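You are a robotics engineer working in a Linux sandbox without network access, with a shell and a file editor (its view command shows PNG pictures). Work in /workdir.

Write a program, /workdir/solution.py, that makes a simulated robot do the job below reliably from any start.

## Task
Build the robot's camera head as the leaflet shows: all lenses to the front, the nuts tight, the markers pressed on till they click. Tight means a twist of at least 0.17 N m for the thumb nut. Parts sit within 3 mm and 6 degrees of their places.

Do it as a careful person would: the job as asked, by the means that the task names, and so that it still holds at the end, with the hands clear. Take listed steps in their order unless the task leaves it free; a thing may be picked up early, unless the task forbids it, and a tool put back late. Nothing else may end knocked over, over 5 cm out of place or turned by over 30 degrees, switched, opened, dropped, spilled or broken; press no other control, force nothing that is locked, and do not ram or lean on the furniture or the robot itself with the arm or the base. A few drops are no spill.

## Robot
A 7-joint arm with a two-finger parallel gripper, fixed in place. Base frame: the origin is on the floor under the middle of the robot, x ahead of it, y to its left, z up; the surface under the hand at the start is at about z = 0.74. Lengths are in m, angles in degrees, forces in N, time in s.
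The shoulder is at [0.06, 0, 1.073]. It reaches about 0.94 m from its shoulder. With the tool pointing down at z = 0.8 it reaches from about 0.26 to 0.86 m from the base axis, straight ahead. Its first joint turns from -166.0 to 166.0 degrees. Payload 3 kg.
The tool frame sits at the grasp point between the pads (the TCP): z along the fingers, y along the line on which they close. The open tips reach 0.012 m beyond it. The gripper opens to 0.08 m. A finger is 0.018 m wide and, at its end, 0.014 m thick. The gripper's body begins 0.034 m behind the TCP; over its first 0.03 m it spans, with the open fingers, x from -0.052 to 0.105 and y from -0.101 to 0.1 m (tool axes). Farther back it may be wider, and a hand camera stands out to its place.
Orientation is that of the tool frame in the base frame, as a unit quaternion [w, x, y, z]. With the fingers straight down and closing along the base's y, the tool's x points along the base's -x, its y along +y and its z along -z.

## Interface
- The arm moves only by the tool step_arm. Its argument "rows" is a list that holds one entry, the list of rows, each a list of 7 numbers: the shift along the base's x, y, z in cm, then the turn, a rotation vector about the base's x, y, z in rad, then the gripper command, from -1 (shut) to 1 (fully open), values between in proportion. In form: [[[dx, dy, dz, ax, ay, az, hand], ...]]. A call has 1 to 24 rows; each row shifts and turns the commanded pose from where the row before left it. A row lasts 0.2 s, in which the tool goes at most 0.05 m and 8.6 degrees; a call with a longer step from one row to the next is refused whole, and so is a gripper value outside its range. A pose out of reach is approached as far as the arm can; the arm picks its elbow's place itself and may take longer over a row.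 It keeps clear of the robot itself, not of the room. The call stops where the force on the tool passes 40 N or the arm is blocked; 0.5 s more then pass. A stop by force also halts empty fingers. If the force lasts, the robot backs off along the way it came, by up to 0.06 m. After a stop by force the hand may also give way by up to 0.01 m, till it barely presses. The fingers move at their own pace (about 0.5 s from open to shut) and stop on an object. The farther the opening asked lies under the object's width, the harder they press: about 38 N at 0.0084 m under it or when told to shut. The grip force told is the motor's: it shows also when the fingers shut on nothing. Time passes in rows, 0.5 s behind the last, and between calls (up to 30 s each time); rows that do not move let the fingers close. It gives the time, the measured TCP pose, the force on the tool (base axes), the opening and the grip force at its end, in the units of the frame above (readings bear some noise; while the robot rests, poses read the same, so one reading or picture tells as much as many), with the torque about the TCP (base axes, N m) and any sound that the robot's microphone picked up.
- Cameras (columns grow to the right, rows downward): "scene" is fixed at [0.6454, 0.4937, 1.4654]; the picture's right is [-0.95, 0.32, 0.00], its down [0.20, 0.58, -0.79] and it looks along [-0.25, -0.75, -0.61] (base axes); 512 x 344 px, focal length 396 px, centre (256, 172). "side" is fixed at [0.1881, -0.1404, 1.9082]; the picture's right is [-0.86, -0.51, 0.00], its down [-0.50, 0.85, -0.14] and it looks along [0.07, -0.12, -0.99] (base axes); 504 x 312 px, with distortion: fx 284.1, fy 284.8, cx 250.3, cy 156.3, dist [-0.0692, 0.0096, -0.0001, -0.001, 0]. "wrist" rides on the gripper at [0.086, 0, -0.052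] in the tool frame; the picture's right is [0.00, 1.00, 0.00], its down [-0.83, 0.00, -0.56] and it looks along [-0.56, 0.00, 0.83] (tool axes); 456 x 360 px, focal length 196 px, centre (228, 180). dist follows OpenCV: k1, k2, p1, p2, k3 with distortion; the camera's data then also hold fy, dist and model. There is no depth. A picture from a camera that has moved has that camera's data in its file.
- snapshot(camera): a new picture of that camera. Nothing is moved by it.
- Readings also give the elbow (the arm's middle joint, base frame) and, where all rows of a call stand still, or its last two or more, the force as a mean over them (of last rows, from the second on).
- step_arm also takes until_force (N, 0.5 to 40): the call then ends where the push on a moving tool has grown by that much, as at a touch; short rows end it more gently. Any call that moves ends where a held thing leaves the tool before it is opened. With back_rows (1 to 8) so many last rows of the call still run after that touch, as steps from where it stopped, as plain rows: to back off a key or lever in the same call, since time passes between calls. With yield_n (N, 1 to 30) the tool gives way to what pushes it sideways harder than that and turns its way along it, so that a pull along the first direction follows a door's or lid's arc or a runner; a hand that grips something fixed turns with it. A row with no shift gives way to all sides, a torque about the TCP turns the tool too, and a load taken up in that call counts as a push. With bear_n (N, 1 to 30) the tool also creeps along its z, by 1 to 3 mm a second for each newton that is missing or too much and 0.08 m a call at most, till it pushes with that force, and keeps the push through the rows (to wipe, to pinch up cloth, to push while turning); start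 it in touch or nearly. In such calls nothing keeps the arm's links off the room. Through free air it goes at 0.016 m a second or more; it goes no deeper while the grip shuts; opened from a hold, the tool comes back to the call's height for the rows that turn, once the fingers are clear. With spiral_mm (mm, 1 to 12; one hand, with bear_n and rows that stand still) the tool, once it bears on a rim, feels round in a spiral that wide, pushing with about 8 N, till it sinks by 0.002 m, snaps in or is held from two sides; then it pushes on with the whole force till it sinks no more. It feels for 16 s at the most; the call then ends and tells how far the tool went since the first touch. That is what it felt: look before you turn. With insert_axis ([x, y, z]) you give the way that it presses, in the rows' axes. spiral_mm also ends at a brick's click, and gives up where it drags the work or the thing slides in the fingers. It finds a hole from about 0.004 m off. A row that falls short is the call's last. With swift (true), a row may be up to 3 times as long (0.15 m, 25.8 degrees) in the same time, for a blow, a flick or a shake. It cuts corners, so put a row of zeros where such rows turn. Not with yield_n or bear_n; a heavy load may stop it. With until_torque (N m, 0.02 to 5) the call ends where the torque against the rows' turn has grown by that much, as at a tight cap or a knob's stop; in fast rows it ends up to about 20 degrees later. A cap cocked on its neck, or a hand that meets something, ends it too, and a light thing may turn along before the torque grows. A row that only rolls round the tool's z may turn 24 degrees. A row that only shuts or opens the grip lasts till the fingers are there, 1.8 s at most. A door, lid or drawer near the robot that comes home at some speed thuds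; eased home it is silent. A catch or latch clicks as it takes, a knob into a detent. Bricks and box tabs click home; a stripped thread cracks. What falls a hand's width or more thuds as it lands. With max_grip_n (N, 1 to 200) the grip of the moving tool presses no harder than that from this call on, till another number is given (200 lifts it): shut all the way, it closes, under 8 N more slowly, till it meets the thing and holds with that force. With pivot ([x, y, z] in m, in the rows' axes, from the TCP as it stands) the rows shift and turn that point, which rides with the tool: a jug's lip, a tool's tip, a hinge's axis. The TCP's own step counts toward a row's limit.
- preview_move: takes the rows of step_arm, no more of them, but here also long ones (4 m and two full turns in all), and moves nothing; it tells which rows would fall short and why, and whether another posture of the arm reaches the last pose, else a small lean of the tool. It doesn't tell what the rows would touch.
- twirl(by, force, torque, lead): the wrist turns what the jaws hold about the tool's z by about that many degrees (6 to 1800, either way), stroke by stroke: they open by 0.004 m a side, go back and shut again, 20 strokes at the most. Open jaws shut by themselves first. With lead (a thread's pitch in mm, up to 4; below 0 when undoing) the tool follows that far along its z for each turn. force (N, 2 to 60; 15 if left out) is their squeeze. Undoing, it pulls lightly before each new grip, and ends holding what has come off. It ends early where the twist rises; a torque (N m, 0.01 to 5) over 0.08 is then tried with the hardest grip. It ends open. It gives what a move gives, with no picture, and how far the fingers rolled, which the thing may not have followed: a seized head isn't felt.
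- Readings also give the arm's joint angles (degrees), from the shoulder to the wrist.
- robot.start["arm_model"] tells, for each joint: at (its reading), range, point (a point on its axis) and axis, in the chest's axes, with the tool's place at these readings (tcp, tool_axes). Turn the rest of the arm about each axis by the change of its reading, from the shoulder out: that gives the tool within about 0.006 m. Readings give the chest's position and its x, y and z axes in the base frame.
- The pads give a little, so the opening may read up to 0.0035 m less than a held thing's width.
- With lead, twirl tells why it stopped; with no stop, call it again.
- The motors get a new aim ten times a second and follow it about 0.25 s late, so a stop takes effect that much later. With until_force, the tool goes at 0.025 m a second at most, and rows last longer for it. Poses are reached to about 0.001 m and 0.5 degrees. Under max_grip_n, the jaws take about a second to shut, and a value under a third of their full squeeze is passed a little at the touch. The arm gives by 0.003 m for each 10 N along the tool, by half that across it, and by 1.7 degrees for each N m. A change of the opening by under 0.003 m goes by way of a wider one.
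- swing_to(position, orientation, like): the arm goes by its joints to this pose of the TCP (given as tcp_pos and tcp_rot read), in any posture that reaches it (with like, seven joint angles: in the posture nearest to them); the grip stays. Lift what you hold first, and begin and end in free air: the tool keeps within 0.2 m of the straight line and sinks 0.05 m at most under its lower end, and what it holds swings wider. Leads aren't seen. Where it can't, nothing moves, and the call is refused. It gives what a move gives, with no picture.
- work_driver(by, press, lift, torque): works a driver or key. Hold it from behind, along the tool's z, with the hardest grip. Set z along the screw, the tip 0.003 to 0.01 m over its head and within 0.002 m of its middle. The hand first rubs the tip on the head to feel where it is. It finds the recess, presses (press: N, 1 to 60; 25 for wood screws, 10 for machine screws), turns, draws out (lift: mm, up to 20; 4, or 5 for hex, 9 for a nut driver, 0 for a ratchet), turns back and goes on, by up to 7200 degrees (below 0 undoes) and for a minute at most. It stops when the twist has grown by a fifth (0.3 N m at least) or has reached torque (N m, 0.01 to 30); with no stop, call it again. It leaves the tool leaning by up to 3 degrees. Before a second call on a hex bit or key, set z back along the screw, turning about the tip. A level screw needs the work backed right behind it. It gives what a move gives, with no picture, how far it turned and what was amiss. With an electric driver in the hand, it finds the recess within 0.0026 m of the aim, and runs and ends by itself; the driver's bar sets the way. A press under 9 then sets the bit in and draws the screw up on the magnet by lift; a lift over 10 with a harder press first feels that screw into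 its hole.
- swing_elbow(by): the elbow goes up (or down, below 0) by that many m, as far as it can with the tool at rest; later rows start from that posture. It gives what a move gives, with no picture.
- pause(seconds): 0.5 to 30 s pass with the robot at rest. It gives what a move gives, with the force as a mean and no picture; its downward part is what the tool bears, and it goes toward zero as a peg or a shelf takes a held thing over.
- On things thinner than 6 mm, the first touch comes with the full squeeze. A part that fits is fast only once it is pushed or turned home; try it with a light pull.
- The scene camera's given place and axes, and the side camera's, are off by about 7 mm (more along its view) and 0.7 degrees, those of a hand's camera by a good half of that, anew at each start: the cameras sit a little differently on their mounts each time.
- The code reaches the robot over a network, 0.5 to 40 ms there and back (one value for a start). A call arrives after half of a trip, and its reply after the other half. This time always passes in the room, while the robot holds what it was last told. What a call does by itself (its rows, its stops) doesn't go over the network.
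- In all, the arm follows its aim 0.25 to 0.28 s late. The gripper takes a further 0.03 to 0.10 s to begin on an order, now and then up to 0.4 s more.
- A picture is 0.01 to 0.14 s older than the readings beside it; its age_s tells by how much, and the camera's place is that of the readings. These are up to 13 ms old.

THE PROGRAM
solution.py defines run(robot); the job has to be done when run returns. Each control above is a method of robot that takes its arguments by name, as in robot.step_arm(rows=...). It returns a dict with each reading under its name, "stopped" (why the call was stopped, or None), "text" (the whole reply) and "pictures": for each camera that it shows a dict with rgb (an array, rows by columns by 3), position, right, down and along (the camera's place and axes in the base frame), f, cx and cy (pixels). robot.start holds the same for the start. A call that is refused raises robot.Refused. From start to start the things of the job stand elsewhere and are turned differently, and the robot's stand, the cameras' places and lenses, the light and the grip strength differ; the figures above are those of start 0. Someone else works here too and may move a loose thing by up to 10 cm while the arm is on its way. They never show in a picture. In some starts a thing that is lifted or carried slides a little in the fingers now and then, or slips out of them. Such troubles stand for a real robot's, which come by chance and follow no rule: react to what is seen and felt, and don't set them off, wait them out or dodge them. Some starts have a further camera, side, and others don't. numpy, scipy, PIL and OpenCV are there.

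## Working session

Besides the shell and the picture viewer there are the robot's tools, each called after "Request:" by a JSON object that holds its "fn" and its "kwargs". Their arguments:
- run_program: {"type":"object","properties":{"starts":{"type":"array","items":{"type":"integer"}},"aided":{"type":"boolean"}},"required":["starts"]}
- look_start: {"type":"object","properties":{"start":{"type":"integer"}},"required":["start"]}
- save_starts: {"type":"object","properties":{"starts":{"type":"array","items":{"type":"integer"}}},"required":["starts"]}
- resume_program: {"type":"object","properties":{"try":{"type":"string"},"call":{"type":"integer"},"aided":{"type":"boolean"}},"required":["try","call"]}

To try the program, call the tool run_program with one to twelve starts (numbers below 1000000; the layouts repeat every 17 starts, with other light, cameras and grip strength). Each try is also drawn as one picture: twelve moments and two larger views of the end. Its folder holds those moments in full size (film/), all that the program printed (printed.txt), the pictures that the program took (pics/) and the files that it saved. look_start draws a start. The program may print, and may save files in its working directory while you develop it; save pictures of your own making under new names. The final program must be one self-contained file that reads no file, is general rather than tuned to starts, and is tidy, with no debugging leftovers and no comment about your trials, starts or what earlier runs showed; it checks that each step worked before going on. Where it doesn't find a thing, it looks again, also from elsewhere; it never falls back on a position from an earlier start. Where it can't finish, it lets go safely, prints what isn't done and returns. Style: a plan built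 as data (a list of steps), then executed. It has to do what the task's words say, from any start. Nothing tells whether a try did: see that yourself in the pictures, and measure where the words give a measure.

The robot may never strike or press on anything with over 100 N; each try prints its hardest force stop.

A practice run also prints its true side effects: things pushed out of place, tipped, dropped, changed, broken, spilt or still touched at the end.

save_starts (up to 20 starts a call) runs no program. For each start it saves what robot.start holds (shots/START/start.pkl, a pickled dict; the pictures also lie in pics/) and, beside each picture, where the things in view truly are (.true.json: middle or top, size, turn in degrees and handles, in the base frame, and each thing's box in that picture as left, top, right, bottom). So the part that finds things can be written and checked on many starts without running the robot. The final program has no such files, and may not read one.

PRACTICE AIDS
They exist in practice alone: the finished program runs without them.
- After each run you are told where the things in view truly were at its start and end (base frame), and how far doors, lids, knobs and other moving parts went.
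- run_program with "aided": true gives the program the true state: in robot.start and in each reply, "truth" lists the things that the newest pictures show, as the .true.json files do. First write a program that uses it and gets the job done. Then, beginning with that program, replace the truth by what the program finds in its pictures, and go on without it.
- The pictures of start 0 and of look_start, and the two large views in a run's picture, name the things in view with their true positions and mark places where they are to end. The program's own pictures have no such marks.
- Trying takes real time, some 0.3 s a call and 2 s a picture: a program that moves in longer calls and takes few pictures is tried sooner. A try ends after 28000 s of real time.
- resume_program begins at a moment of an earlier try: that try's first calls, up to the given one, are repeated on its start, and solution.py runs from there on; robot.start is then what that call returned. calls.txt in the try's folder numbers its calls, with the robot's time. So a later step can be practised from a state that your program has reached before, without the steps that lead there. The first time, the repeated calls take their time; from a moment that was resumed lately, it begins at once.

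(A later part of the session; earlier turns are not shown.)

Request:
{"fn": "run_program", "kwargs": {"starts": [100,101,103,104,108,109,112,113,114,115,116,117]}}

```text
start 100: the program ran to its end; ended at 1553 s after 582 calls; force stops 0; side effects: none; picture: runs/032_start100/film.png
truly, at the start (base frame, m): head base middle [0.519, -0.082, 0.793], turned -104.0 degrees; blue camera middle [0.482, 0.142, 0.756], turned -85.0 degrees; blue camera middle [0.571, 0.12, 0.756], turned -81.0 degrees; orange camera middle [0.555, 0.219, 0.757], turned -61.0 degrees; circuit board middle [0.474, 0.29, 0.751], turned 103.0 degrees; spacer middle [0.355, 0.317, 0.761], turned -23.0 degrees; spacer middle [0.284, 0.185, 0.761], turned 72.0 degrees; spacer middle [0.374, -0.031, 0.761], turned -7.0 degrees; spacer middle [0.282, -0.144, 0.761], turned 102.0 degrees; top plate middle [0.508, -0.377, 0.768], turned -108.0 degrees; depth sensor middle [0.304, -0.477, 0.753], turned -114.0 degrees; yellow lamp middle [0.666, -0.378, 0.755], turned 69.0 degrees; yellow lamp middle [0.401, -0.245, 0.755], turned 176.0 degrees; thumb nut middle [0.301, -0.078, 0.747], turned 64.0 degrees; thumb nut middle [0.349, -0.234, 0.747], turned -105.0 degrees; thumb nut middle [0.334, -0.368, 0.747], turned -77.0 degrees
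truly, at the end (base frame, m): head base middle [0.518, -0.082, 0.793], turned -105.0 degrees; blue camera middle [0.508, -0.016, 0.802], turned -105.0 degrees; blue camera middle [0.477, -0.135, 0.802], turned -105.0 degrees; orange camera middle [0.499, -0.077, 0.803], turned -105.0 degrees; circuit board middle [0.545, -0.089, 0.797], turned 75.0 degrees; spacer middle [0.577, 0.014, 0.807], turned -82.0 degrees; spacer middle [0.522, -0.195, 0.807], turned 40.0 degrees; spacer middle [0.514, 0.031, 0.807], turned -8.0 degrees; spacer middle [0.459, -0.179, 0.807], turned 102.0 degrees; top plate middle [0.519, -0.082, 0.836], turned -105.0 degrees; depth sensor middle [0.508, -0.08, 0.847], turned -105.0 degrees; yellow lamp middle [0.539, 0.0, 0.849], turned -104.0 degrees; yellow lamp middle [0.496, -0.163, 0.849], turned -105.0 degrees; thumb nut middle [0.522, -0.195, 0.841], turned -93.0 degrees; thumb nut middle [0.577, 0.014, 0.841], turned -84.0 degrees; thumb nut middle [0.46, -0.178, 0.841], turned -75.0 degrees
END at 1553 s

start 101: the program ran to its end; ended at 1534 s after 579 calls; force stops 0; side effects: none; picture: runs/032_start101/film.png
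truly, at the start (base frame, m): head base middle [0.583, 0.032, 0.793], turned -92.0 degrees; blue camera middle [0.504, 0.255, 0.756], turned -109.0 degrees; blue camera middle [0.671, 0.31, 0.756], turned -99.0 degrees; orange camera middle [0.636, 0.384, 0.757], turned -73.0 degrees; circuit board middle [0.531, 0.458, 0.751], turned 62.0 degrees; spacer middle [0.448, 0.352, 0.761], turned 157.0 degrees; spacer middle [0.356, 0.391, 0.761], turned 167.0 degrees; spacer middle [0.612, 0.266, 0.761], turned 80.0 degrees; spacer middle [0.448, 0.121, 0.761], turned 54.0 degrees; top plate middle [0.564, -0.3, 0.768], turned -113.0 degrees; depth sensor middle [0.389, -0.021, 0.753], turned 164.0 degrees; yellow lamp middle [0.335, -0.36, 0.755], turned -170.0 degrees; yellow lamp middle [0.676, -0.132, 0.755], turned -27.0 degrees; thumb nut middle [0.453, -0.123, 0.747], turned -76.0 degrees; thumb nut middle [0.347, -0.086, 0.747], turned -126.0 degrees; thumb nut middle [0.379, -0.256, 0.747], turned -83.0 degrees
truly, at the end (base frame, m): head base middle [0.583, 0.032, 0.793], turned -92.0 degrees; blue camera middle [0.559, 0.096, 0.802], turned -92.0 degrees; blue camera middle [0.554, -0.028, 0.802], turned -92.0 degrees; orange camera middle [0.562, 0.033, 0.803], turned -93.0 degrees; circuit board middle [0.611, 0.032, 0.797], turned -92.0 degrees; spacer middle [0.555, 0.142, 0.807], turned 124.0 degrees; spacer middle [0.545, -0.074, 0.807], turned 107.0 degrees; spacer middle [0.619, 0.138, 0.807], turned 62.0 degrees; top plate middle [0.583, 0.033, 0.836], turned -93.0 degrees; depth sensor middle [0.572, 0.033, 0.847], turned -93.0 degrees; yellow lamp middle [0.585, 0.117, 0.849], turned -92.0 degrees; yellow lamp middle [0.577, -0.051, 0.849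], turned -93.0 degrees; thumb nut middle [0.546, -0.074, 0.841], turned -98.0 degrees; thumb nut middle [0.619, 0.139, 0.841], turned -122.0 degrees; thumb nut middle [0.61, -0.077, 0.841], turned -110.0 degrees; thumb nut middle [0.555, 0.142, 0.841], turned 44.0 degrees
END at 1534 s

start 103: the program ran to its end; ended at 1644 s after 644 calls; force stops 0; side effects: none; picture: runs/032_start103/film.png
truly, at the start (base frame, m): head base middle [0.534, 0.01, 0.793], turned 168.0 degrees; blue camera middle [0.565, 0.148, 0.756], turned -64.0 degrees; blue camera middle [0.53, 0.245, 0.756], turned -69.0 degrees; orange camera middle [0.625, 0.322, 0.757], turned 42.0 degrees; circuit board middle [0.333, 0.206, 0.751], turned 119.0 degrees; spacer middle [0.348, 0.313, 0.761], turned 132.0 degrees; spacer middle [0.499, 0.357, 0.761], turned 164.0 degrees; spacer middle [0.509, 0.143, 0.761], turned 87.0 degrees; spacer middle [0.674, 0.162, 0.761], turned -146.0 degrees; top plate middle [0.613, -0.293, 0.768], turned -107.0 degrees; depth sensor middle [0.569, -0.497, 0.753], turned -24.0 degrees; yellow lamp middle [0.384, -0.352, 0.755], turned -176.0 degrees; yellow lamp middle [0.365, -0.432, 0.755], turned -112.0 degrees; thumb nut middle [0.427, -0.127, 0.747], turned 124.0 degrees; thumb nut middle [0.417, -0.215, 0.747], turned -80.0 degrees; thumb nut middle [0.421, -0.292, 0.747], turned -75.0 degrees
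truly, at the end (base frame, m): head base middle [0.533, 0.01, 0.793], turned 168.0 degrees; blue camera middle [0.478, 0.05, 0.802], turned 167.0 degrees; blue camera middle [0.599, 0.023, 0.802], turned 167.0 degrees; orange camera middle [0.538, 0.03, 0.803], turned 168.0 degrees; circuit board middle [0.527, -0.017, 0.797], turned 168.0 degrees; spacer middle [0.421, 0.002, 0.807], turned -18.0 degrees; spacer middle [0.631, -0.044, 0.807], turned 118.0 degrees; spacer middle [0.434, 0.064, 0.807], turned -169.0 degrees; spacer middle [0.645, 0.018, 0.807], turned -157.0 degrees; top plate middle [0.533, 0.011, 0.836], turned 168.0 degrees; depth sensor middle [0.536, 0.022, 0.847], turned 168.0 degrees; yellow lamp middle [0.615, -0.006, 0.849], turned 168.0 degrees; yellow lamp middle [0.451, 0.03, 0.849], turned 168.0 degrees; thumb nut middle [0.631, -0.044, 0.841], turned 133.0 degrees; thumb nut middle [0.645, 0.019, 0.841], turned -73.0 degrees; thumb nut middle [0.42, 0.002, 0.841], turned -44.0 degrees
END at 1644 s

start 104: the program ran to its end; ended at 1507 s after 551 calls; force stops 0; side effects: none; picture: runs/032_start104/film.png
truly, at the start (base frame, m): head base middle [0.442, 0.537, 0.793], turned -32.0 degrees; blue camera middle [0.328, 0.69, 0.756], turned -50.0 degrees; blue camera middle [0.269, 0.754, 0.756], turned -79.0 degrees; orange camera middle [0.212, 0.84, 0.757], turned -20.0 degrees; circuit board middle [0.031, 0.765, 0.751], turned 87.0 degrees; spacer middle [0.129, 0.455, 0.761], turned 87.0 degrees; spacer middle [0.285, 0.505, 0.761], turned -62.0 degrees; spacer middle [0.179, 0.428, 0.761], turned 51.0 degrees; spacer middle [0.063, 0.585, 0.761], turned -20.0 degrees; top plate middle [0.644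, 0.332, 0.768], turned -56.0 degrees; depth sensor middle [0.328, 0.391, 0.753], turned -173.0 degrees; yellow lamp middle [0.578, 0.058, 0.755], turned -28.0 degrees; yellow lamp middle [0.423, 0.313, 0.755], turned -66.0 degrees; thumb nut middle [0.353, 0.306, 0.747], turned -100.0 degrees; thumb nut middle [0.507, 0.304, 0.747], turned 31.0 degrees; thumb nut middle [0.536, 0.255, 0.747], turned -62.0 degrees
truly, at the end (base frame, m): head base middle [0.441, 0.537, 0.793], turned -33.0 degrees; blue camera middle [0.478, 0.481, 0.802], turned -33.0 degrees; blue camera middle [0.375, 0.548, 0.802], turned -33.0 degrees; orange camera middle [0.43, 0.52, 0.803], turned -34.0 degrees; circuit board middle [0.456, 0.561, 0.797], turned -33.0 degrees; spacer middle [0.369, 0.623, 0.807], turned 80.0 degrees; spacer middle [0.515, 0.451, 0.807], turned -50.0 degrees; spacer middle [0.334, 0.569, 0.807], turned 35.0 degrees; spacer middle [0.549, 0.504, 0.807], turned -144.0 degrees; top plate middle [0.441, 0.537, 0.836], turned -33.0 degrees; depth sensor middle [0.436, 0.528, 0.847], turned -33.0 degrees; yellow lamp middle [0.511, 0.49, 0.849], turned -34.0 degrees; yellow lamp middle [0.37, 0.582, 0.849], turned -34.0 degrees; thumb nut middle [0.369, 0.623, 0.841], turned -110.0 degrees; thumb nut middle [0.549, 0.504, 0.841], turned -13.0 degrees; thumb nut middle [0.514, 0.451, 0.841], turned -90.0 degrees
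END at 1508 s

start 108: the program ran to its end; ended at 1445 s after 550 calls; force stops 0; side effects: none; picture: runs/032_start108/film.png
truly, at the start (base frame, m): head base middle [0.601, 0.407, 0.793], turned -128.0 degrees; blue camera middle [0.546, 0.595, 0.756], turned 120.0 degrees; blue camera middle [0.519, 0.494, 0.756], turned -43.0 degrees; orange camera middle [0.478, 0.731, 0.757], turned -69.0 degrees; circuit board middle [0.214, 0.57, 0.751], turned -124.0 degrees; spacer middle [0.287, 0.531, 0.761], turned -89.0 degrees; spacer middle [0.367, 0.711, 0.761], turned -32.0 degrees; spacer middle [0.4, 0.663, 0.761], turned 100.0 degrees; spacer middle [0.373, 0.515, 0.761], turned -130.0 degrees; top plate middle [0.861, 0.205, 0.768], turned -49.0 degrees; depth sensor middle [0.459, 0.244, 0.753], turned -44.0 degrees; yellow lamp middle [0.72, -0.047, 0.755], turned -165.0 degrees; yellow lamp middle [0.761, 0.372, 0.755], turned 163.0 degrees; thumb nut middle [0.645, 0.22, 0.747], turned 61.0 degrees; thumb nut middle [0.563, 0.153, 0.747], turned 66.0 degrees; thumb nut middle [0.727, 0.104, 0.747], turned -32.0 degrees
truly, at the end (base frame, m): head base middle [0.598, 0.408, 0.793], turned -129.0 degrees; blue camera middle [0.539, 0.377, 0.802], turned -130.0 degrees; blue camera middle [0.617, 0.472, 0.802], turned -130.0 degrees; orange camera middle [0.583, 0.421, 0.803], turned -130.0 degrees; circuit board middle [0.62, 0.391, 0.797], turned -129.0 degrees; spacer middle [0.555, 0.304, 0.807], turned -124.0 degrees; spacer middle [0.505, 0.344, 0.807], turned -56.0 degrees; spacer middle [0.692, 0.471, 0.807], turned 74.0 degrees; top plate middle [0.598, 0.407, 0.836], turned -129.0 degrees; depth sensor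 middle [0.589, 0.414, 0.847], turned -129.0 degrees; yellow lamp middle [0.65, 0.473, 0.849], turned -129.0 degrees; yellow lamp middle [0.761, 0.372, 0.755], turned 163.0 degrees; thumb nut middle [0.555, 0.304, 0.841], turned 33.0 degrees; thumb nut middle [0.642, 0.512, 0.841], turned 66.0 degrees; thumb nut middle [0.505, 0.345, 0.841], turned -79.0 degrees; thumb nut middle [0.692, 0.471, 0.841], turned -52.0 degrees
NOT DONE right lamp, check the upp
END at 1445 s

start 109: the program ran to its end; ended at 1512 s after 567 calls; force stops 0; side effects: none; picture: runs/032_start109/film.png
truly, at the start (base frame, m): head base middle [0.501, 0.398, 0.793], turned 149.0 degrees; blue camera middle [0.413, 0.588, 0.756], turned -43.0 degrees; blue camera middle [0.372, 0.621, 0.756], turned -37.0 degrees; orange camera middle [0.324, 0.682, 0.757], turned 68.0 degrees; circuit board middle [0.261, 0.769, 0.751], turned -5.0 degrees; spacer middle [0.422, 0.687, 0.761], turned -48.0 degrees; spacer middle [0.303, 0.485, 0.769], turned 172.0 degrees; spacer middle [0.22, 0.388, 0.761], turned -67.0 degrees; spacer middle [0.213, 0.664, 0.761], turned 43.0 degrees; top plate middle [0.742, 0.198, 0.768], turned -58.0 degrees; depth sensor middle [0.34, 0.248, 0.753], turned 125.0 degrees; yellow lamp middle [0.487, 0.209, 0.755], turned -18.0 degrees; yellow lamp middle [0.571, 0.149, 0.755], turned -97.0 degrees; thumb nut middle [0.535, 0.192, 0.747], turned -60.0 degrees; thumb nut middle [0.474, 0.151, 0.747], turned -21.0 degrees; thumb nut middle [0.555, 0.022, 0.747], turned -63.0 degrees
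truly, at the end (base frame, m): head base middle [0.501, 0.398, 0.793], turned 150.0 degrees; blue camera middle [0.462, 0.452, 0.802], turned 149.0 degrees; blue camera middle [0.568, 0.39, 0.802], turned 150.0 degrees; orange camera middle [0.512, 0.415, 0.803], turned 149.0 degrees; circuit board middle [0.487, 0.373, 0.797], turned -30.0 degrees; spacer middle [0.578, 0.315, 0.807], turned -82.0 degrees; spacer middle [0.392, 0.424, 0.807], turned 171.0 degrees; spacer middle [0.61, 0.371, 0.807], turned 28.0 degrees; top plate middle [0.502, 0.398, 0.836], turned 149.0 degrees; depth sensor middle [0.508, 0.407, 0.847], turned 149.0 degrees; yellow lamp middle [0.575, 0.356, 0.849], turned 149.0 degrees; yellow lamp middle [0.43, 0.442, 0.849], turned 150.0 degrees; thumb nut middle [0.392, 0.425, 0.841], turned -145.0 degrees; thumb nut middle [0.578, 0.315, 0.841], turned -31.0 degrees; thumb nut middle [0.61, 0.37, 0.841], turned -74.0 degrees; thumb nut middle [0.424, 0.48, 0.841], turned 11.0 degrees
END at 1512 s

start 112: the program ran to its end; ended at 1585 s after 605 calls; force stops 0; side effects: none; picture: runs/032_start112/film.png
truly, at the start (base frame, m): head base middle [0.316, 0.42, 0.793], turned 29.0 degrees; blue camera middle [0.267, 0.647, 0.756], turned -25.0 degrees; blue camera middle [0.195, 0.691, 0.756], turned 18.0 degrees; orange camera middle [0.285, 0.771, 0.757], turned 46.0 degrees; circuit board middle [0.037, 0.73, 0.751], turned -55.0 degrees; spacer middle [0.169, 0.784, 0.761], turned -118.0 degrees; spacer middle [-0.015, 0.555, 0.761], turned -140.0 degrees; spacer middle [0.213, 0.267, 0.761], turned 171.0 degrees; spacer middle [0.223, 0.593, 0.761], turned 53.0 degrees; top plate middle [0.551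, 0.251, 0.768], turned -22.0 degrees; depth sensor middle [0.349, 0.136, 0.753], turned -5.0 degrees; yellow lamp middle [0.601, 0.041, 0.755], turned -145.0 degrees; yellow lamp middle [0.519, 0.011, 0.755], turned -63.0 degrees; thumb nut middle [0.274, 0.206, 0.747], turned -66.0 degrees; thumb nut middle [0.359, 0.24, 0.747], turned -47.0 degrees; thumb nut middle [0.441, 0.166, 0.747], turned -51.0 degrees
truly, at the end (base frame, m): head base middle [0.316, 0.42, 0.793], turned 29.0 degrees; blue camera middle [0.384, 0.426, 0.802], turned 29.0 degrees; blue camera middle [0.275, 0.367, 0.802], turned 29.0 degrees; orange camera middle [0.325, 0.402, 0.803], turned 29.0 degrees; circuit board middle [0.302, 0.445, 0.797], turned -151.0 degrees; spacer middle [0.206, 0.397, 0.807], turned -145.0 degrees; spacer middle [0.395, 0.5, 0.807], turned 173.0 degrees; spacer middle [0.426, 0.444, 0.807], turned 140.0 degrees; spacer middle [0.236, 0.34, 0.807], turned 22.0 degrees; top plate middle [0.316, 0.42, 0.836], turned 29.0 degrees; depth sensor middle [0.321, 0.41, 0.847], turned 29.0 degrees; yellow lamp middle [0.243, 0.379, 0.849], turned 29.0 degrees; yellow lamp middle [0.39, 0.459, 0.849], turned 28.0 degrees; thumb nut middle [0.237, 0.34, 0.841], turned -79.0 degrees; thumb nut middle [0.426, 0.444, 0.841], turned -47.0 degrees; thumb nut middle [0.395, 0.5, 0.841], turned -32.0 degrees
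END at 1585 s

start 113: the program ran to its end; ended at 1753 s after 648 calls; force stops 0; side effects: none; picture: runs/032_start113/film.png
truly, at the start (base frame, m): head base middle [0.403, 0.445, 0.793], turned -45.0 degrees; blue camera middle [0.333, 0.621, 0.756], turned -58.0 degrees; blue camera middle [0.292, 0.682, 0.756], turned -34.0 degrees; orange camera middle [0.186, 0.74, 0.757], turned -28.0 degrees; circuit board middle [0.235, 0.37, 0.751], turned 17.0 degrees; spacer middle [0.221, 0.661, 0.761], turned -152.0 degrees; spacer middle [0.102, 0.448, 0.761], turned -62.0 degrees; spacer middle [0.344, 0.313, 0.761], turned 77.0 degrees; spacer middle [0.52, 0.537, 0.761], turned 45.0 degrees; top plate middle [0.629, 0.301, 0.768], turned -40.0 degrees; depth sensor middle [0.391, 0.204, 0.753], turned 137.0 degrees; yellow lamp middle [0.619, 0.068, 0.755], turned -20.0 degrees; yellow lamp middle [0.528, 0.21, 0.755], turned 176.0 degrees; thumb nut middle [0.38, 0.293, 0.747], turned -42.0 degrees; thumb nut middle [0.459, 0.25, 0.747], turned 118.0 degrees; thumb nut middle [0.443, 0.088, 0.747], turned -40.0 degrees
truly, at the end (base frame, m): head base middle [0.403, 0.443, 0.793], turned -46.0 degrees; blue camera middle [0.428, 0.38, 0.802], turned -46.0 degrees; blue camera middle [0.34, 0.469, 0.802], turned -46.0 degrees; orange camera middle [0.389, 0.429, 0.803], turned -46.0 degrees; circuit board middle [0.423, 0.463, 0.797], turned -45.0 degrees; spacer middle [0.305, 0.497, 0.807], turned -167.0 degrees; spacer middle [0.35, 0.543, 0.807], turned -96.0 degrees; spacer middle [0.455, 0.343, 0.807], turned 74.0 degrees; spacer middle [0.502, 0.388, 0.807], turned 44.0 degrees; top plate middle [0.403, 0.443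, 0.836], turned -45.0 degrees; depth sensor middle [0.395, 0.435, 0.847], turned -45.0 degrees; yellow lamp middle [0.461, 0.382, 0.849], turned -46.0 degrees; yellow lamp middle [0.343, 0.502, 0.849], turned -45.0 degrees; thumb nut middle [0.502, 0.388, 0.841], turned -93.0 degrees; thumb nut middle [0.351, 0.543, 0.841], turned 118.0 degrees; thumb nut middle [0.305, 0.498, 0.841], turned 23.0 degrees
END at 1752 s

start 114: the program ran to its end; ended at 1962 s after 763 calls; force stops 0; side effects: none; picture: runs/032_start114/film.png
truly, at the start (base frame, m): head base middle [0.403, 0.445, 0.793], turned -45.0 degrees; blue camera middle [0.24, 0.57, 0.756], turned -72.0 degrees; blue camera middle [0.291, 0.716, 0.756], turned -77.0 degrees; orange camera middle [0.107, 0.661, 0.757], turned -12.0 degrees; circuit board middle [0.29, 0.291, 0.751], turned 163.0 degrees; spacer middle [0.332, 0.354, 0.761], turned -98.0 degrees; spacer middle [0.092, 0.725, 0.761], turned -162.0 degrees; spacer middle [0.242, 0.684, 0.761], turned -16.0 degrees; spacer middle [0.139, 0.569, 0.761], turned 66.0 degrees; top plate middle [0.648, 0.262, 0.768], turned -44.0 degrees; depth sensor middle [0.376, 0.198, 0.753], turned -40.0 degrees; yellow lamp middle [0.525, 0.528, 0.755], turned -56.0 degrees; yellow lamp middle [0.691, 0.371, 0.755], turned -55.0 degrees; thumb nut middle [0.501, 0.227, 0.747], turned -134.0 degrees; thumb nut middle [0.451, 0.145, 0.747], turned -59.0 degrees; thumb nut middle [0.502, 0.294, 0.747], turned -45.0 degrees
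truly, at the end (base frame, m): head base middle [0.401, 0.444, 0.793], turned -45.0 degrees; blue camera middle [0.339, 0.469, 0.802], turned -45.0 degrees; blue camera middle [0.427, 0.381, 0.802], turned -45.0 degrees; orange camera middle [0.388, 0.43, 0.803], turned -45.0 degrees; circuit board middle [0.42, 0.464, 0.797], turned 135.0 degrees; spacer middle [0.501, 0.392, 0.807], turned -78.0 degrees; spacer middle [0.348, 0.543, 0.807], turned 171.0 degrees; spacer middle [0.302, 0.497, 0.807], turned -31.0 degrees; spacer middle [0.456, 0.346, 0.807], turned 34.0 degrees; top plate middle [0.402, 0.444, 0.836], turned -45.0 degrees; depth sensor middle [0.395, 0.437, 0.847], turned -45.0 degrees; yellow lamp middle [0.461, 0.384, 0.849], turned -45.0 degrees; yellow lamp middle [0.341, 0.502, 0.849], turned -45.0 degrees; thumb nut middle [0.302, 0.497, 0.841], turned -100.0 degrees; thumb nut middle [0.456, 0.346, 0.841], turned -90.0 degrees; thumb nut middle [0.501, 0.391, 0.841], turned -152.0 degrees
END at 1962 s

start 115: the program ran to its end; ended at 1473 s after 554 calls; force stops 0; side effects: none; picture: runs/032_start115/film.png
truly, at the start (base frame, m): head base middle [0.372, 0.429, 0.793], turned -147.0 degrees; blue camera middle [0.347, 0.673, 0.756], turned 120.0 degrees; blue camera middle [0.307, 0.569, 0.756], turned -60.0 degrees; orange camera middle [0.199, 0.754, 0.757], turned -64.0 degrees; circuit board middle [0.391, 0.787, 0.751], turned -169.0 degrees; spacer middle [0.207, 0.628, 0.761], turned -168.0 degrees; spacer middle [0.056, 0.488, 0.761], turned 33.0 degrees; spacer middle [0.156, 0.348, 0.761], turned -131.0 degrees; spacer middle [0.164, 0.389, 0.761], turned 45.0 degrees; top plate middle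 [0.669, 0.299, 0.768], turned -49.0 degrees; depth sensor middle [0.599, 0.201, 0.753], turned -23.0 degrees; yellow lamp middle [0.594, 0.083, 0.755], turned -179.0 degrees; yellow lamp middle [0.742, 0.095, 0.755], turned -18.0 degrees; thumb nut middle [0.497, 0.328, 0.747], turned -125.0 degrees; thumb nut middle [0.38, 0.222, 0.747], turned -51.0 degrees; thumb nut middle [0.504, 0.184, 0.747], turned -46.0 degrees
truly, at the end (base frame, m): head base middle [0.371, 0.428, 0.793], turned -149.0 degrees; blue camera middle [0.304, 0.42, 0.802], turned -149.0 degrees; blue camera middle [0.411, 0.483, 0.802], turned -149.0 degrees; orange camera middle [0.361, 0.444, 0.803], turned -149.0 degrees; circuit board middle [0.385, 0.404, 0.797], turned -149.0 degrees; spacer middle [0.48, 0.456, 0.807], turned 159.0 degrees; spacer middle [0.295, 0.344, 0.807], turned 65.0 degrees; spacer middle [0.446, 0.51, 0.807], turned -159.0 degrees; spacer middle [0.262, 0.399, 0.807], turned 5.0 degrees; top plate middle [0.371, 0.428, 0.836], turned -149.0 degrees; depth sensor middle [0.365, 0.438, 0.847], turned -149.0 degrees; yellow lamp middle [0.442, 0.472, 0.849], turned -149.0 degrees; yellow lamp middle [0.298, 0.386, 0.849], turned -150.0 degrees; thumb nut middle [0.48, 0.456, 0.841], turned -106.0 degrees; thumb nut middle [0.447, 0.511, 0.841], turned -53.0 degrees; thumb nut middle [0.295, 0.344, 0.841], turned -31.0 degrees
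END at 1473 s

start 116: the program ran to its end; ended at 1924 s after 704 calls; force stops 0; side effects: none; picture: runs/032_start116/film.png
truly, at the start (base frame, m): head base middle [0.523, 0.446, 0.793], turned -36.0 degrees; blue camera middle [0.446, 0.613, 0.756], turned -42.0 degrees; blue camera middle [0.352, 0.601, 0.756], turned -122.0 degrees; orange camera middle [0.286, 0.689, 0.757], turned -117.0 degrees; circuit board middle [0.125, 0.618, 0.751], turned 20.0 degrees; spacer middle [0.203, 0.42, 0.761], turned 150.0 degrees; spacer middle [0.342, 0.788, 0.761], turned -98.0 degrees; spacer middle [0.366, 0.702, 0.761], turned 167.0 degrees; spacer middle [0.172, 0.714, 0.761], turned -166.0 degrees; top plate middle [0.708, 0.231, 0.768], turned -58.0 degrees; depth sensor middle [0.411, 0.341, 0.753], turned -17.0 degrees; yellow lamp middle [0.728, 0.023, 0.755], turned -5.0 degrees; yellow lamp middle [0.488, 0.241, 0.755], turned -101.0 degrees; thumb nut middle [0.426, 0.23, 0.747], turned -22.0 degrees; thumb nut middle [0.548, 0.184, 0.747], turned 118.0 degrees; thumb nut middle [0.643, 0.12, 0.747], turned -6.0 degrees
truly, at the end (base frame, m): head base middle [0.523, 0.443, 0.793], turned -37.0 degrees; blue camera middle [0.558, 0.385, 0.802], turned -37.0 degrees; blue camera middle [0.458, 0.459, 0.802], turned -37.0 degrees; orange camera middle [0.511, 0.428, 0.803], turned -37.0 degrees; circuit board middle [0.54, 0.466, 0.797], turned -37.0 degrees; spacer middle [0.418, 0.483, 0.807], turned 121.0 degrees; spacer middle [0.629, 0.404, 0.807], turned -89.0 degrees; spacer middle [0.591, 0.353, 0.807], turned 150.0 degrees; spacer middle [0.456, 0.533, 0.807], turned -149.0 degrees; top plate middle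 [0.524, 0.443, 0.836], turned -37.0 degrees; depth sensor middle [0.518, 0.434, 0.847], turned -37.0 degrees; yellow lamp middle [0.591, 0.392, 0.849], turned -37.0 degrees; yellow lamp middle [0.457, 0.492, 0.849], turned -36.0 degrees; thumb nut middle [0.418, 0.482, 0.841], turned -70.0 degrees; thumb nut middle [0.591, 0.353, 0.841], turned 127.0 degrees; thumb nut middle [0.456, 0.534, 0.841], turned 4.0 degrees
END at 1924 s

start 117: the program ran to its end; ended at 1534 s after 586 calls; force stops 0; side effects: none; picture: runs/032_start117/film.png
truly, at the start (base frame, m): head base middle [0.519, -0.082, 0.793], turned -104.0 degrees; blue camera middle [0.482, 0.142, 0.756], turned -85.0 degrees; blue camera middle [0.571, 0.12, 0.756], turned -81.0 degrees; orange camera middle [0.555, 0.219, 0.757], turned -61.0 degrees; circuit board middle [0.474, 0.29, 0.751], turned 103.0 degrees; spacer middle [0.355, 0.317, 0.761], turned -23.0 degrees; spacer middle [0.284, 0.185, 0.761], turned 72.0 degrees; spacer middle [0.374, -0.031, 0.761], turned -7.0 degrees; spacer middle [0.282, -0.144, 0.761], turned 102.0 degrees; top plate middle [0.508, -0.377, 0.768], turned -108.0 degrees; depth sensor middle [0.304, -0.477, 0.753], turned -114.0 degrees; yellow lamp middle [0.666, -0.378, 0.755], turned 69.0 degrees; yellow lamp middle [0.401, -0.245, 0.755], turned 176.0 degrees; thumb nut middle [0.301, -0.078, 0.747], turned 64.0 degrees; thumb nut middle [0.349, -0.234, 0.747], turned -105.0 degrees; thumb nut middle [0.334, -0.368, 0.747], turned -77.0 degrees
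truly, at the end (base frame, m): head base middle [0.516, -0.079, 0.793], turned -102.0 degrees; blue camera middle [0.503, -0.013, 0.802], turned -102.0 degrees; blue camera middle [0.477, -0.133, 0.802], turned -102.0 degrees; orange camera middle [0.497, -0.074, 0.803], turned -102.0 degrees; circuit board middle [0.544, -0.085, 0.797], turned 78.0 degrees; spacer middle [0.569, 0.02, 0.807], turned -78.0 degrees; spacer middle [0.524, -0.19, 0.807], turned 41.0 degrees; spacer middle [0.507, 0.033, 0.807], turned -7.0 degrees; spacer middle [0.462, -0.177, 0.807], turned 104.0 degrees; top plate middle [0.516, -0.079, 0.836], turned -102.0 degrees; depth sensor middle [0.505, -0.076, 0.847], turned -102.0 degrees; yellow lamp middle [0.532, 0.004, 0.849], turned -102.0 degrees; yellow lamp middle [0.496, -0.161, 0.849], turned -102.0 degrees; thumb nut middle [0.525, -0.191, 0.841], turned -100.0 degrees; thumb nut middle [0.569, 0.02, 0.841], turned -91.0 degrees; thumb nut middle [0.462, -0.178, 0.841], turned -70.0 degrees
END at 1534 s
```

```bash
cd /workdir; cp -r src src_v5; for r in runs/032_*; do echo "== $r"; grep -E "MISHAP|HOLD CHANGED|NOTICE|BUG|Traceback|REFUSED|DETOUR" $r/log.txt | cut -c1-150 | head -24; done
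```

```text
== runs/032_start100
 461 1327.0   HOLD CHANGED [93] 0.1s [-1.5 -0.6 62.7|-178.3 -0.4 90.1]
== runs/032_start101
 529 1416.4   DETOUR lamp cost 30 8.4s lean 0/0 w 25 to r0
== runs/032_start103
 422 1193.4 MISHAP the long marker is not where it was
 435 1215.3 MISHAP the long marker is not where it was
 448 1237.5 MISHAP the long marker is not where it was
 461 1259.6 MISHAP the long marker is not where it was
 474 1281.7 MISHAP the long marker is not where it was
 507 1362.4   HOLD CHANGED [118] 3.5s [-7.3 -1.1 65.8|177.2 -1.2 89.8]
== runs/032_start104
== runs/032_start108
 210  390.7   HOLD CHANGED [54] 0.2s [15.0 0.0 18.5|180.0 -22.7 0.1]
 476 1278.3   DETOUR depth sensor cost 48 11.2s lean 0/0 w 24 to r0
 546 1429.8 MISHAP there is no clear way
 547 1432.1 MISHAP there is no clear way
 548 1434.5 MISHAP there is no clear way
 549 1436.9 MISHAP there is no clear way
 549 1436.9 MISHAP there is no clear way
 549 1436.9 MISHAP there is no clear way
 549 1436.9 MISHAP there is no clear way
 549 1436.9 MISHAP there is no clear way
 549 1436.9 MISHAP there is no clear way
== runs/032_start109
 266  586.1   HOLD CHANGED [65] 0.1s [-2.0 -0.2 18.2|178.5 -0.5 90.1]
== runs/032_start112
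  22   18.2 MISHAP there is no clear way
  94  160.5   DETOUR orange camera cost 28 4.4s lean 18/18 w 42 to r0
== runs/032_start113
 596 1590.1 MISHAP the depth sensor does not sit in its place
 627 1678.0 MISHAP the depth sensor does not sit in its place
== runs/032_start114
 195  348.1 MISHAP the fingers have shut on nothing
 214  393.0   DETOUR spacer cost 53 27.6s lean 3/3 w 42 to r1
 242  478.2   DETOUR spacer cost 53 15.8s lean 2/3 w 42 to r1
 270  548.1   DETOUR spacer cost 47 0.5s lean 20/58 w 15 to r0
 356  709.0 MISHAP the fingers have shut on nothing
 703 1833.3   DETOUR lamp cost 21 5.2s lean 0/0 w 22 to r0
== runs/032_start115
 101  178.6   DETOUR circuit board cost 33 2.5s lean 19/18 w 32 to r0
== runs/032_start116
  70  148.9 MISHAP the fingers have shut on nothing
  89  194.1 MISHAP the orange camera can't be made out
 119  266.9   HOLD CHANGED [39] 0.2s [-1.4 -0.1 35.5|-179.6 -0.0 -89.7]
 178  366.6   HOLD CHANGED [52] 0.3s [-0.4 0.0 52.8|-179.8 0.2 90.0]
 197  399.8 MISHAP the fingers have shut on nothing
 215  435.2   DETOUR spacer cost 74 31.6s lean 13/0 w 42 to r1
 221  478.7 MISHAP the hand met something on its way
 234  498.7   DETOUR spacer cost 74 26.7s lean 0/0 w 15 to r1
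 262  581.7   DETOUR spacer cost 38 1.6s lean 40/38 w 15 to r0
 601 1727.0   HOLD CHANGED [129] 1.7s [-0.5 3.4 63.7|179.4 3.0 89.9]
== runs/032_start117
```

```bash
cd /workdir; tail -42 runs/032_start108/log.txt | cut -c1-220; echo; sed -n '/^ 41[0-9] /,/^ 52[0-9] /p' runs/032_start103/log.txt | cut -c1-260 | head -70
```

```text
 542 1422.2   match top plate [106] q 0.59 e 75 d [-0.0 -0.1 0.0|0.0 0.0 -0.2]
 542 1422.2   match lamp [106] q 0.91 e 64 d [0.3 0.3 0.0|0.0 0.0 -0.1]
 542 1422.2 PRINT done: left lamp
 542 1422.2 STEP 30 right lamp
 546 1429.8   match lamp [107] q 0.90 e 65 d [0.6 -0.2 0.0|0.0 0.0 -1.4]
 546 1429.8   ways lamp [107] 0.0s q 0.89 e 65 r0 [760.3 370.8 740.3|0.0 0.0 162.5] d [0.0 -0.0 0.0|0.0 0.0 -0.0] | next [(44, 0), (40, 0)]
 546 1429.8   route lamp cost 13 0.2s lean 6/6 w 25 to r0
 546 1429.8 MISHAP there is no clear way
 546 1429.8 PRINT setback at right lamp: there is no clear way
 547 1432.1 STEP 30 right lamp
 547 1432.1   route lamp cost 13 0.2s lean 6/6 w 25 to r0
 547 1432.1 MISHAP there is no clear way
 547 1432.1 PRINT setback at right lamp: there is no clear way
 548 1434.5 STEP 30 right lamp
 548 1434.5   route lamp cost 13 0.2s lean 6/6 w 25 to r0
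 548 1434.5 MISHAP there is no clear way
 548 1434.5 PRINT setback at right lamp: there is no clear way
 549 1436.9 STEP 30 right lamp
 549 1436.9   route lamp cost 13 0.2s lean 6/6 w 25 to r0
 549 1436.9 MISHAP there is no clear way
 549 1436.9 PRINT setback at right lamp: there is no clear way
 549 1436.9 STEP 30 right lamp
 549 1436.9   route lamp cost 13 0.2s lean 6/6 w 25 to r0
 549 1436.9 MISHAP there is no clear way
 549 1436.9 PRINT setback at right lamp: there is no clear way
 549 1436.9 STEP 30 right lamp
 549 1436.9   route lamp cost 13 0.2s lean 6/6 w 25 to r0
 549 1436.9 MISHAP there is no clear way
 549 1436.9 PRINT setback at right lamp: there is no clear way
 549 1436.9 STEP 30 right lamp
 549 1436.9   route lamp cost 13 0.2s lean 6/6 w 25 to r0
 549 1436.9 MISHAP there is no clear way
 549 1436.9 PRINT setback at right lamp: there is no clear way
 549 1436.9 STEP 30 right lamp
 549 1436.9   route lamp cost 13 0.2s lean 6/6 w 25 to r0
 549 1436.9 MISHAP there is no clear way
 549 1436.9 PRINT setback at right lamp: there is no clear way
 549 1436.9 STEP 30 right lamp
 549 1436.9   route lamp cost 13 0.2s lean 6/6 w 25 to r0
 549 1436.9 MISHAP there is no clear way
 549 1436.9 PRINT setback at right lamp: there is no clear way
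 550 1445.0 PRINT NOT DONE: right lamp, check the upper deck, take the hand away

 413 1178.6   hold [86] 1.8s [-0.4 -0.3 35.4|179.8 -0.2 90.0]
 413 1178.6   match top plate [86] q 0.60 e 108 d [-0.3 -0.1 0.0|0.0 0.0 -0.0]
 415 1181.9   CALL step_arm {'until_force': 3} | heard: snap stopped in row 8: TOUCH F [-0.2, -1.8, -0.9] T [0.04, 0.01, -0.04] z 869.6 w 17.3
 415 1184.1   lower short 0.09 F [-0.2, -1.8, -0.9] off [-0.0 -0.1 0.1|0.1 -0.2 0.0]
 418 1186.7   match top plate [87] q 0.57 e 106 d [0.0 -0.1 0.0|0.0 0.0 -0.0]
 418 1186.7   match short marker [87] q 0.46 e 38 d [-0.1 0.2 0.0|0.0 0.0 0.0]
 418 1186.7 PRINT done: right short marker
 418 1186.7 STEP 23 press the right short marker home
 418 1186.7 PRINT done: press the right short marker home
 418 1186.7 STEP 24 left long marker
 418 1186.7   route long marker cost 1 0.3s lean 0/0 w 19 to r0
 419 1188.4   ODD SWING [1.0, -5.0, -0.0, 152.0, 0.0, 33.0, -47.0] [41.0, 1.0, 0.0, 145.0, 0.0, 34.0, -49.0] [21.0, 1.0, 20.0, 145.0, -1.0, 34.0, -49.0]
 422 1193.4   match long marker [88] q 0.29 e -3 d [0.4 0.5 0.0|0.0 0.0 0.0]
 422 1193.4   FIND long marker [88] 0.14 0.2s ['q 0.22 e -16 r0 [405.6 302.4 748.1|0.0 0.0 0.0]', 'q 0.15 e -33 r0 [405.5 306.7 748.1|0.0 0.0 0.0]', 'q 0.02 e -57 r0 [411.9 361.5 740.1|0.0 0.0 0.0]']
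 422 1193.4 MISHAP the long marker is not where it was
 422 1193.4 PRINT setback at left long marker: the long marker is not where it was
 430 1207.8   FIND long marker [89, 90, 91] 0.16 0.3s ['q 0.66 e 107 r0 [406.0 299.1 748.1|0.0 0.0 0.0]', 'q 0.66 e 107 r0 [406.0 299.1 748.1|0.0 0.0 0.0]', 'q 0.03 e -97 r0 [299.4 189.3 740.1|0.0 0.0 0.0]']
 433 1213.0   match long marker [92] q 0.51 e 31 d [0.1 0.2 0.0|0.0 0.0 0.0]
 433 1213.0   ways long marker [92] 0.0s q 0.51 e 31 r0 [406.1 299.3 748.1|0.0 0.0 0.0] d [0.0 -0.0 0.0|0.0 0.0 0.0] | next []
 433 1213.0 STEP 24 left long marker
 433 1213.0   route long marker cost 1 0.0s lean 0/0 w 19 to r0
 435 1215.3   match long marker [93] q 0.27 e -1 d [0.0 0.3 0.0|0.0 0.0 0.0]
 435 1215.3   FIND long marker [93] 0.14 0.3s ['q 0.21 e -16 r0 [406.0 302.9 748.1|0.0 0.0 0.0]', 'q 0.17 e -25 r0 [406.0 304.8 748.1|0.0 0.0 0.0]', 'q 0.05 e -68 r0 [292.8 394.3 740.1|0.0 0.0 0.0]']
 435 1215.3 MISHAP the long marker is not where it was
 435 1215.3 PRINT setback at left long marker: the long marker is not where it was
 443 1229.6   FIND long marker [94, 95, 96] 0.16 0.3s ['q 0.65 e 101 r0 [405.9 298.9 748.1|0.0 0.0 0.0]', 'q 0.65 e 101 r0 [405.9 298.9 748.1|0.0 0.0 0.0]', 'q 0.03 e -97 r0 [299.7 189.0 740.1|0.0 0.0 0.0]']
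 446 1234.8   match long marker [97] q 0.45 e 20 d [-0.1 0.3 0.0|0.0 0.0 0.0]
 446 1234.8   FIND long marker [97] 0.14 0.2s ['q 0.49 e 29 r0 [405.9 299.2 748.1|0.0 0.0 0.0]', 'q 0.48 e 26 r0 [405.9 299.2 748.1|0.0 0.0 0.0]', 'q 0.18 e -27 r0 [401.9 267.0 748.1|0.0 0.0 0.0]']
 446 1234.8   ways long marker [97] 0.0s q 0.45 e 20 r0 [405.9 299.2 748.1|0.0 0.0 0.0] d [0.0 0.0 0.0|0.0 0.0 0.0] | next []
 446 1234.8 STEP 24 left long marker
 446 1234.8   route long marker cost 1 0.0s lean 0/0 w 19 to r0
 448 1237.5   match long marker [98] q 0.26 e -3 d [-0.3 0.5 0.0|0.0 0.0 0.0]
 448 1237.5   FIND long marker [98] 0.14 0.2s ['q 0.16 e -26 r0 [406.1 305.4 748.1|0.0 0.0 0.0]', 'q 0.14 e -32 r0 [406.0 306.8 748.1|0.0 0.0 0.0]', 'q 0.03 e -56 r0 [397.2 360.6 740.1|0.0 0.0 0.0]']
 448 1237.5 MISHAP the long marker is not where it was
 448 1237.5 PRINT setback at left long marker: the long marker is not where it was
 456 1251.8   FIND long marker [99, 100, 101] 0.16 0.3s ['q 0.66 e 108 r0 [405.9 299.1 748.1|0.0 0.0 0.0]', 'q 0.66 e 108 r0 [405.9 299.1 748.1|0.0 0.0 0.0]']
 459 1257.0   match long marker [102] q 0.43 e 18 d [-0.0 0.3 0.0|0.0 0.0 0.0]
 459 1257.0   FIND long marker [102] 0.14 0.2s ['q 0.44 e 19 r0 [405.9 299.5 748.1|0.0 0.0 0.0]', 'q 0.44 e 19 r0 [405.8 299.5 748.1|0.0 0.0 0.0]', 'q 0.01 e -66 r0 [406.2 340.4 740.1|0.0 0.0 0.0]']
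 459 1257.0   ways long marker [102] 0.0s q 0.43 e 18 r0 [405.9 299.4 748.1|0.0 0.0 0.0] d [0.0 -0.0 0.0|0.0 0.0 0.0] | next []
 459 1257.0 STEP 24 left long marker
 459 1257.0   route long marker cost 1 0.0s lean 0/0 w 19 to r0
 461 1259.6   match long marker [103] q 0.30 e -2 d [-0.2 0.5 0.0|0.0 0.0 0.0]
 461 1259.6   FIND long marker [103] 0.14 0.2s ['q 0.22 e -19 r0 [406.0 302.4 748.1|0.0 0.0 0.0]', 'q 0.14 e -37 r0 [405.8 307.7 748.1|0.0 0.0 0.0]', 'q 0.05 e -68 r0 [294.2 392.6 740.1|0.0 0.0 0.0]']
 461 1259.6 MISHAP the long marker is not where it was
 461 1259.6 PRINT setback at left long marker: the long marker is not where it was
 469 1273.8   FIND long marker [104, 105, 106] 0.16 0.3s ['q 0.66 e 107 r0 [405.9 299.2 748.1|0.0 0.0 0.0]', 'q 0.66 e 107 r0 [405.9 299.2 748.1|0.0 0.0 0.0]', 'q 0.03 e -98 r0 [299.7 190.2 740.1|0.0 0.0 0.0]']
 472 1279.0   match long marker [107] q 0.49 e 28 d [0.0 0.2 0.0|0.0 0.0 0.0]
 472 1279.0   FIND long marker [107] 0.14 0.2s ['q 0.49 e 29 r0 [405.9 299.4 748.1|0.0 0.0 0.0]', 'q 0.49 e 29 r0 [405.9 299.4 748.1|0.0 0.0 0.0]', 'q 0.02 e -94 r0 [292.0 331.3 740.1|0.0 0.0 0.0]']
 472 1279.0   ways long marker [107] 0.0s q 0.49 e 28 r0 [405.9 299.4 748.1|0.0 0.0 0.0] d [-0.0 0.0 0.0|0.0 0.0 0.0] | next []
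 472 1279.0 STEP 24 left long marker
 472 1279.0   route long marker cost 1 0.0s lean 0/0 w 19 to r0
 474 1281.7   match long marker [108] q 0.28 e -1 d [-0.0 0.7 0.0|0.0 0.0 0.0]
 474 1281.7   FIND long marker [108] 0.14 0.3s ['q 0.19 e -22 r0 [405.9 303.5 748.1|0.0 0.0 0.0]', 'q 0.13 e -37 r0 [405.8 307.7 748.1|0.0 0.0 0.0]', 'q 0.03 e -95 r0 [297.0 288.8 740.1|0.0 0.0 0.0]']
 474 1281.7 MISHAP the long marker is not where it was
 474 1281.7 PRINT setback at left long marker: the long marker is not where it was
 482 1296.0   FIND long marker [109, 110, 111] 0.16 0.3s ['q 0.67 e 108 r0 [406.0 299.0 748.1|0.0 0.0 0.0]', 'q 0.67 e 108 r0 [406.0 299.0 748.1|0.0 0.0 0.0]', 'q 0.03 e -98 r0 [300.1 189.9 740.1|0.0 0.0 0.0]']
 485 1301.2   match long marker [112] q 0.46 e 27 d [0.2 0.4 0.0|0.0 0.0 0.0]
 485 1301.2   FIND long marker [112] 0.14 0.3s ['q 0.46 e 28 r0 [406.2 299.3 748.1|0.0 0.0 0.0]', 'q 0.46 e 27 r0 [406.2 299.3 748.1|0.0 0.0 0.0]', 'q 0.03 e -99 r0 [294.5 294.7 740.1|0.0 0.0 0.0]']
 485 1301.2   ways long marker [112] 0.0s q 0.46 e 27 r0 [406.2 299.3 748.1|0.0 0.0 0.0] d [0.0 0.0 0.0|0.0 0.0 0.0] | next []
 485 1301.2 STEP 24 left long marker
 485 1301.2   route long marker cost 1 0.0s lean 0/0 w 19 to r0
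 487 1303.9   match long marker [113] q 0.30 e -1 d [0.2 0.5 0.0|0.0 0.0 0.0]
 487 1303.9   FIND long marker [113] 0.14 0.1s ['q 0.24 e -15 r0 [405.9 302.6 748.1|0.0 0.0 0.0]', 'q 0.21 e -21 r0 [405.9 303.6 748.1|0.0 0.0 0.0]', 'q 0.03 e -53 r0 [398.0 359.4 740.1|0.0 0.0 0.0]']
 491 1307.6   match long marker [114] q 0.25 e 13 d [-0.2 -4.7 0.0|0.0 0.0 0.0]
 492 1309.0   picked long marker w 17.2 local [-4.2 0.2 62.6|-180.0 0.0 89.8]
 496 1315.1   hold [115] 1.7s [-4.2 0.2 62.6|-180.0 0.0 89.8]
 496 1315.1   match top plate [115] q 0.64 e 145 d [0.5 0.3 0.0|0.0 0.0 0.0]
 498 1318.3   CALL step_arm {'until_force': 3} | stopped in row 3: TOUCH F [0.5, 0.3, 0.6] T [-0.06, 0.01, 0.01] z 906.5 w 17.2
 498 1319.5   lower short 9.76 F [0.5, 0.3, 0.6] off [0.2 0.7 9.8|-0.0 -0.1 -0.0]
 499 1319.5   CALL step_arm {'bear_n': 5, 'spiral_mm': 3} | the tool went since the first touch: [0.0003, -0.0028, -0.0001] F [1.4, -0.4, 5.8] T [0.03, -0.07, 0.02] z 906.3 w 17.1
```

```bash
cd /workdir; cat dev/sh.py dev/crop.py; python dev/sh.py 032_start103 88 113 114 115 116 118; sed -n '/^ 499 /,/^ 52[0-9] /p' runs/032_start103/log.txt | cut -c1-220 | head -24
```

```text
import sys
exec(open('dev/rl.py').read())
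def show(run,ns,s=1.4,cols=3,nxt=0,draw=True):
    ims=[]
    for n in ns:
        v=look(run,n); im=cv2.resize(v.rgb.clip(0,255).astype('u1')[...,::-1],None,fx=s,fy=s,interpolation=cv2.INTER_CUBIC)
        try: b=bench_of(state(run,n+nxt))
        except Exception: b=bench_of(state(run,n))
        for t in b.things if draw else []:
            if t.kind is LEAFLET or t.lost: continue
            o=visible_outline(v,t.kind.model,t.pose,[(x.kind.model,x.pose) for x in b.things if x is not t and not x.lost],most=120)
            for q in v.project(apply(t.pose,o.points)): cv2.circle(im,tuple(np.round((q+.5)*s*8-4).astype(int)),5,(0,255,255),-1,shift=3)
        cv2.putText(im,str(n),(5,22),0,.8,(0,0,255),2); ims.append(im)
    ims+=[ims[0]*0]*(-len(ims)%cols); cv2.imwrite('v/a.png',np.vstack([np.hstack(ims[i:i+cols]) for i in range(0,len(ims),cols)]))
if __name__=='__main__':
    a=sys.argv[2:]; o=dict(x.split('=') for x in a if '=' in x); ns=[int(x) for x in a if '=' not in x]
    show(sys.argv[1],ns,s=float(o.get('s',1.2)),cols=int(o.get('cols',min(3,len(ns)))),nxt=int(o.get('nxt',0)),draw=int(o.get('draw',1)))
"""crop.py RUN kindname n[:nxt] ... : enlarged crops round the held (or nearest) thing of that kind, with and without outline"""
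import sys
exec(open('dev/rl.py').read())
def crop(run,n,kind,nxt=0,half=60,s=3,pose=None):
    v=look(run,n); st=state(run,n); b=bench_of(state(run,n+nxt))
    t=min(b.all(kind),key=lambda t:(t.host is not b.arm,np.linalg.norm(t.middle-st['tool'][:3,3])))
    P=pose if pose is not None else st['tool']@t.local if t.host is b.arm else t.pose
    c=v.project(apply(P,kind.model.middle)).astype(int); x0,y0=np.clip(c-half,0,v.size-2*half)
    im=cv2.resize(v.rgb.clip(0,255).astype('u1')[y0:y0+2*half,x0:x0+2*half,::-1],None,fx=s,fy=s,interpolation=cv2.INTER_CUBIC); raw=im.copy()
    o=visible_outline(v,kind.model,P,[(x.kind.model,x.pose) for x in b.things if x is not t and not x.lost],most=200)
    for q in v.project(apply(P,o.points)): cv2.circle(im,tuple(np.round((q-[x0,y0]+.5)*s*8-4).astype(int)),6,(255,0,255),-1,shift=3)
    cv2.putText(im,str(n),(5,22),0,.7,(0,0,255),2); return im
if __name__=='__main__':
    a=sys.argv[3:]; o=dict(x.split('=') for x in a if '=' in x)
    ims=[crop(sys.argv[1],int(x.split(':')[0]),KINDS[sys.argv[2]],int((x+':0').split(':')[1]),int(o.get('half',60)),float(o.get('s',3))) for x in a if '=' not in x]
    cols=int(o.get('cols',4)); ims+=[ims[0]*0]*(-len(ims)%cols if len(ims)>cols else 0)
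    cv2.imwrite('v/a.png',np.vstack([np.hstack(ims[i:i+cols]) for i in range(0,len(ims),cols)]))
 499 1319.5   CALL step_arm {'bear_n': 5, 'spiral_mm': 3} | the tool went since the first touch: [0.0003, -0.0028, -0.0001] F [1.4, -0.4, 5.8] T [0.03, -0.07, 0.02] z 906.3 w 17.1
 500 1336.7   hold [116] 1.8s [-4.2 0.2 62.6|-180.0 0.0 89.8]
 503 1340.8   hold [117] 1.6s [-4.2 0.2 62.6|-180.0 0.0 89.8]
 503 1340.8   match top plate [117] q 0.66 e 149 d [-0.2 -0.1 0.0|0.0 0.0 -0.0]
 505 1343.9   CALL step_arm {'until_force': 3} | stopped in row 4: TOUCH F [-0.5, 0.1, -0.3] T [0.0, 0.04, 0.01] z 906.7 w 17.1
 505 1345.2   lower short 9.94 F [-0.5, 0.1, -0.3] off [-1.4 1.2 9.9|0.3 -0.4 -0.4]
 506 1345.2   CALL step_arm {'bear_n': 5, 'spiral_mm': 3} | the tool went since the first touch: [-0.0003, -0.0031, 0.0001] F [0.8, 0.2, 4.5] T [0.0, -0.07, 0.0] z 906.6 w 16.9
 507 1362.4   HOLD CHANGED [118] 3.5s [-7.3 -1.1 65.8|177.2 -1.2 89.8]
 510 1368.4   hold [119] 3.0s [-7.3 -1.1 65.8|177.2 -1.2 89.8]
 510 1368.4   match top plate [119] q 0.69 e 160 d [0.4 -0.4 0.0|0.0 0.0 0.0]
 512 1375.1   lower short -2.18 F [1.2, -0.1, 0.6] off [-0.1 -1.0 -2.2|-0.4 0.2 -0.4]
 513 1375.1   hold [120] 2.8s [-7.3 -1.1 65.8|177.2 -1.2 89.8]
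 516 1380.6   match top plate [121] q 0.68 e 163 d [-0.1 0.3 0.0|0.0 0.0 -0.0]
 516 1380.6   match long marker [121] q 0.45 e 26 d [-0.6 -1.3 0.0|0.0 0.0 0.0]
 523 1398.2   match top plate [124] q 0.62 e 126 d [-0.2 0.1 0.0|0.0 0.0 -0.0]
```

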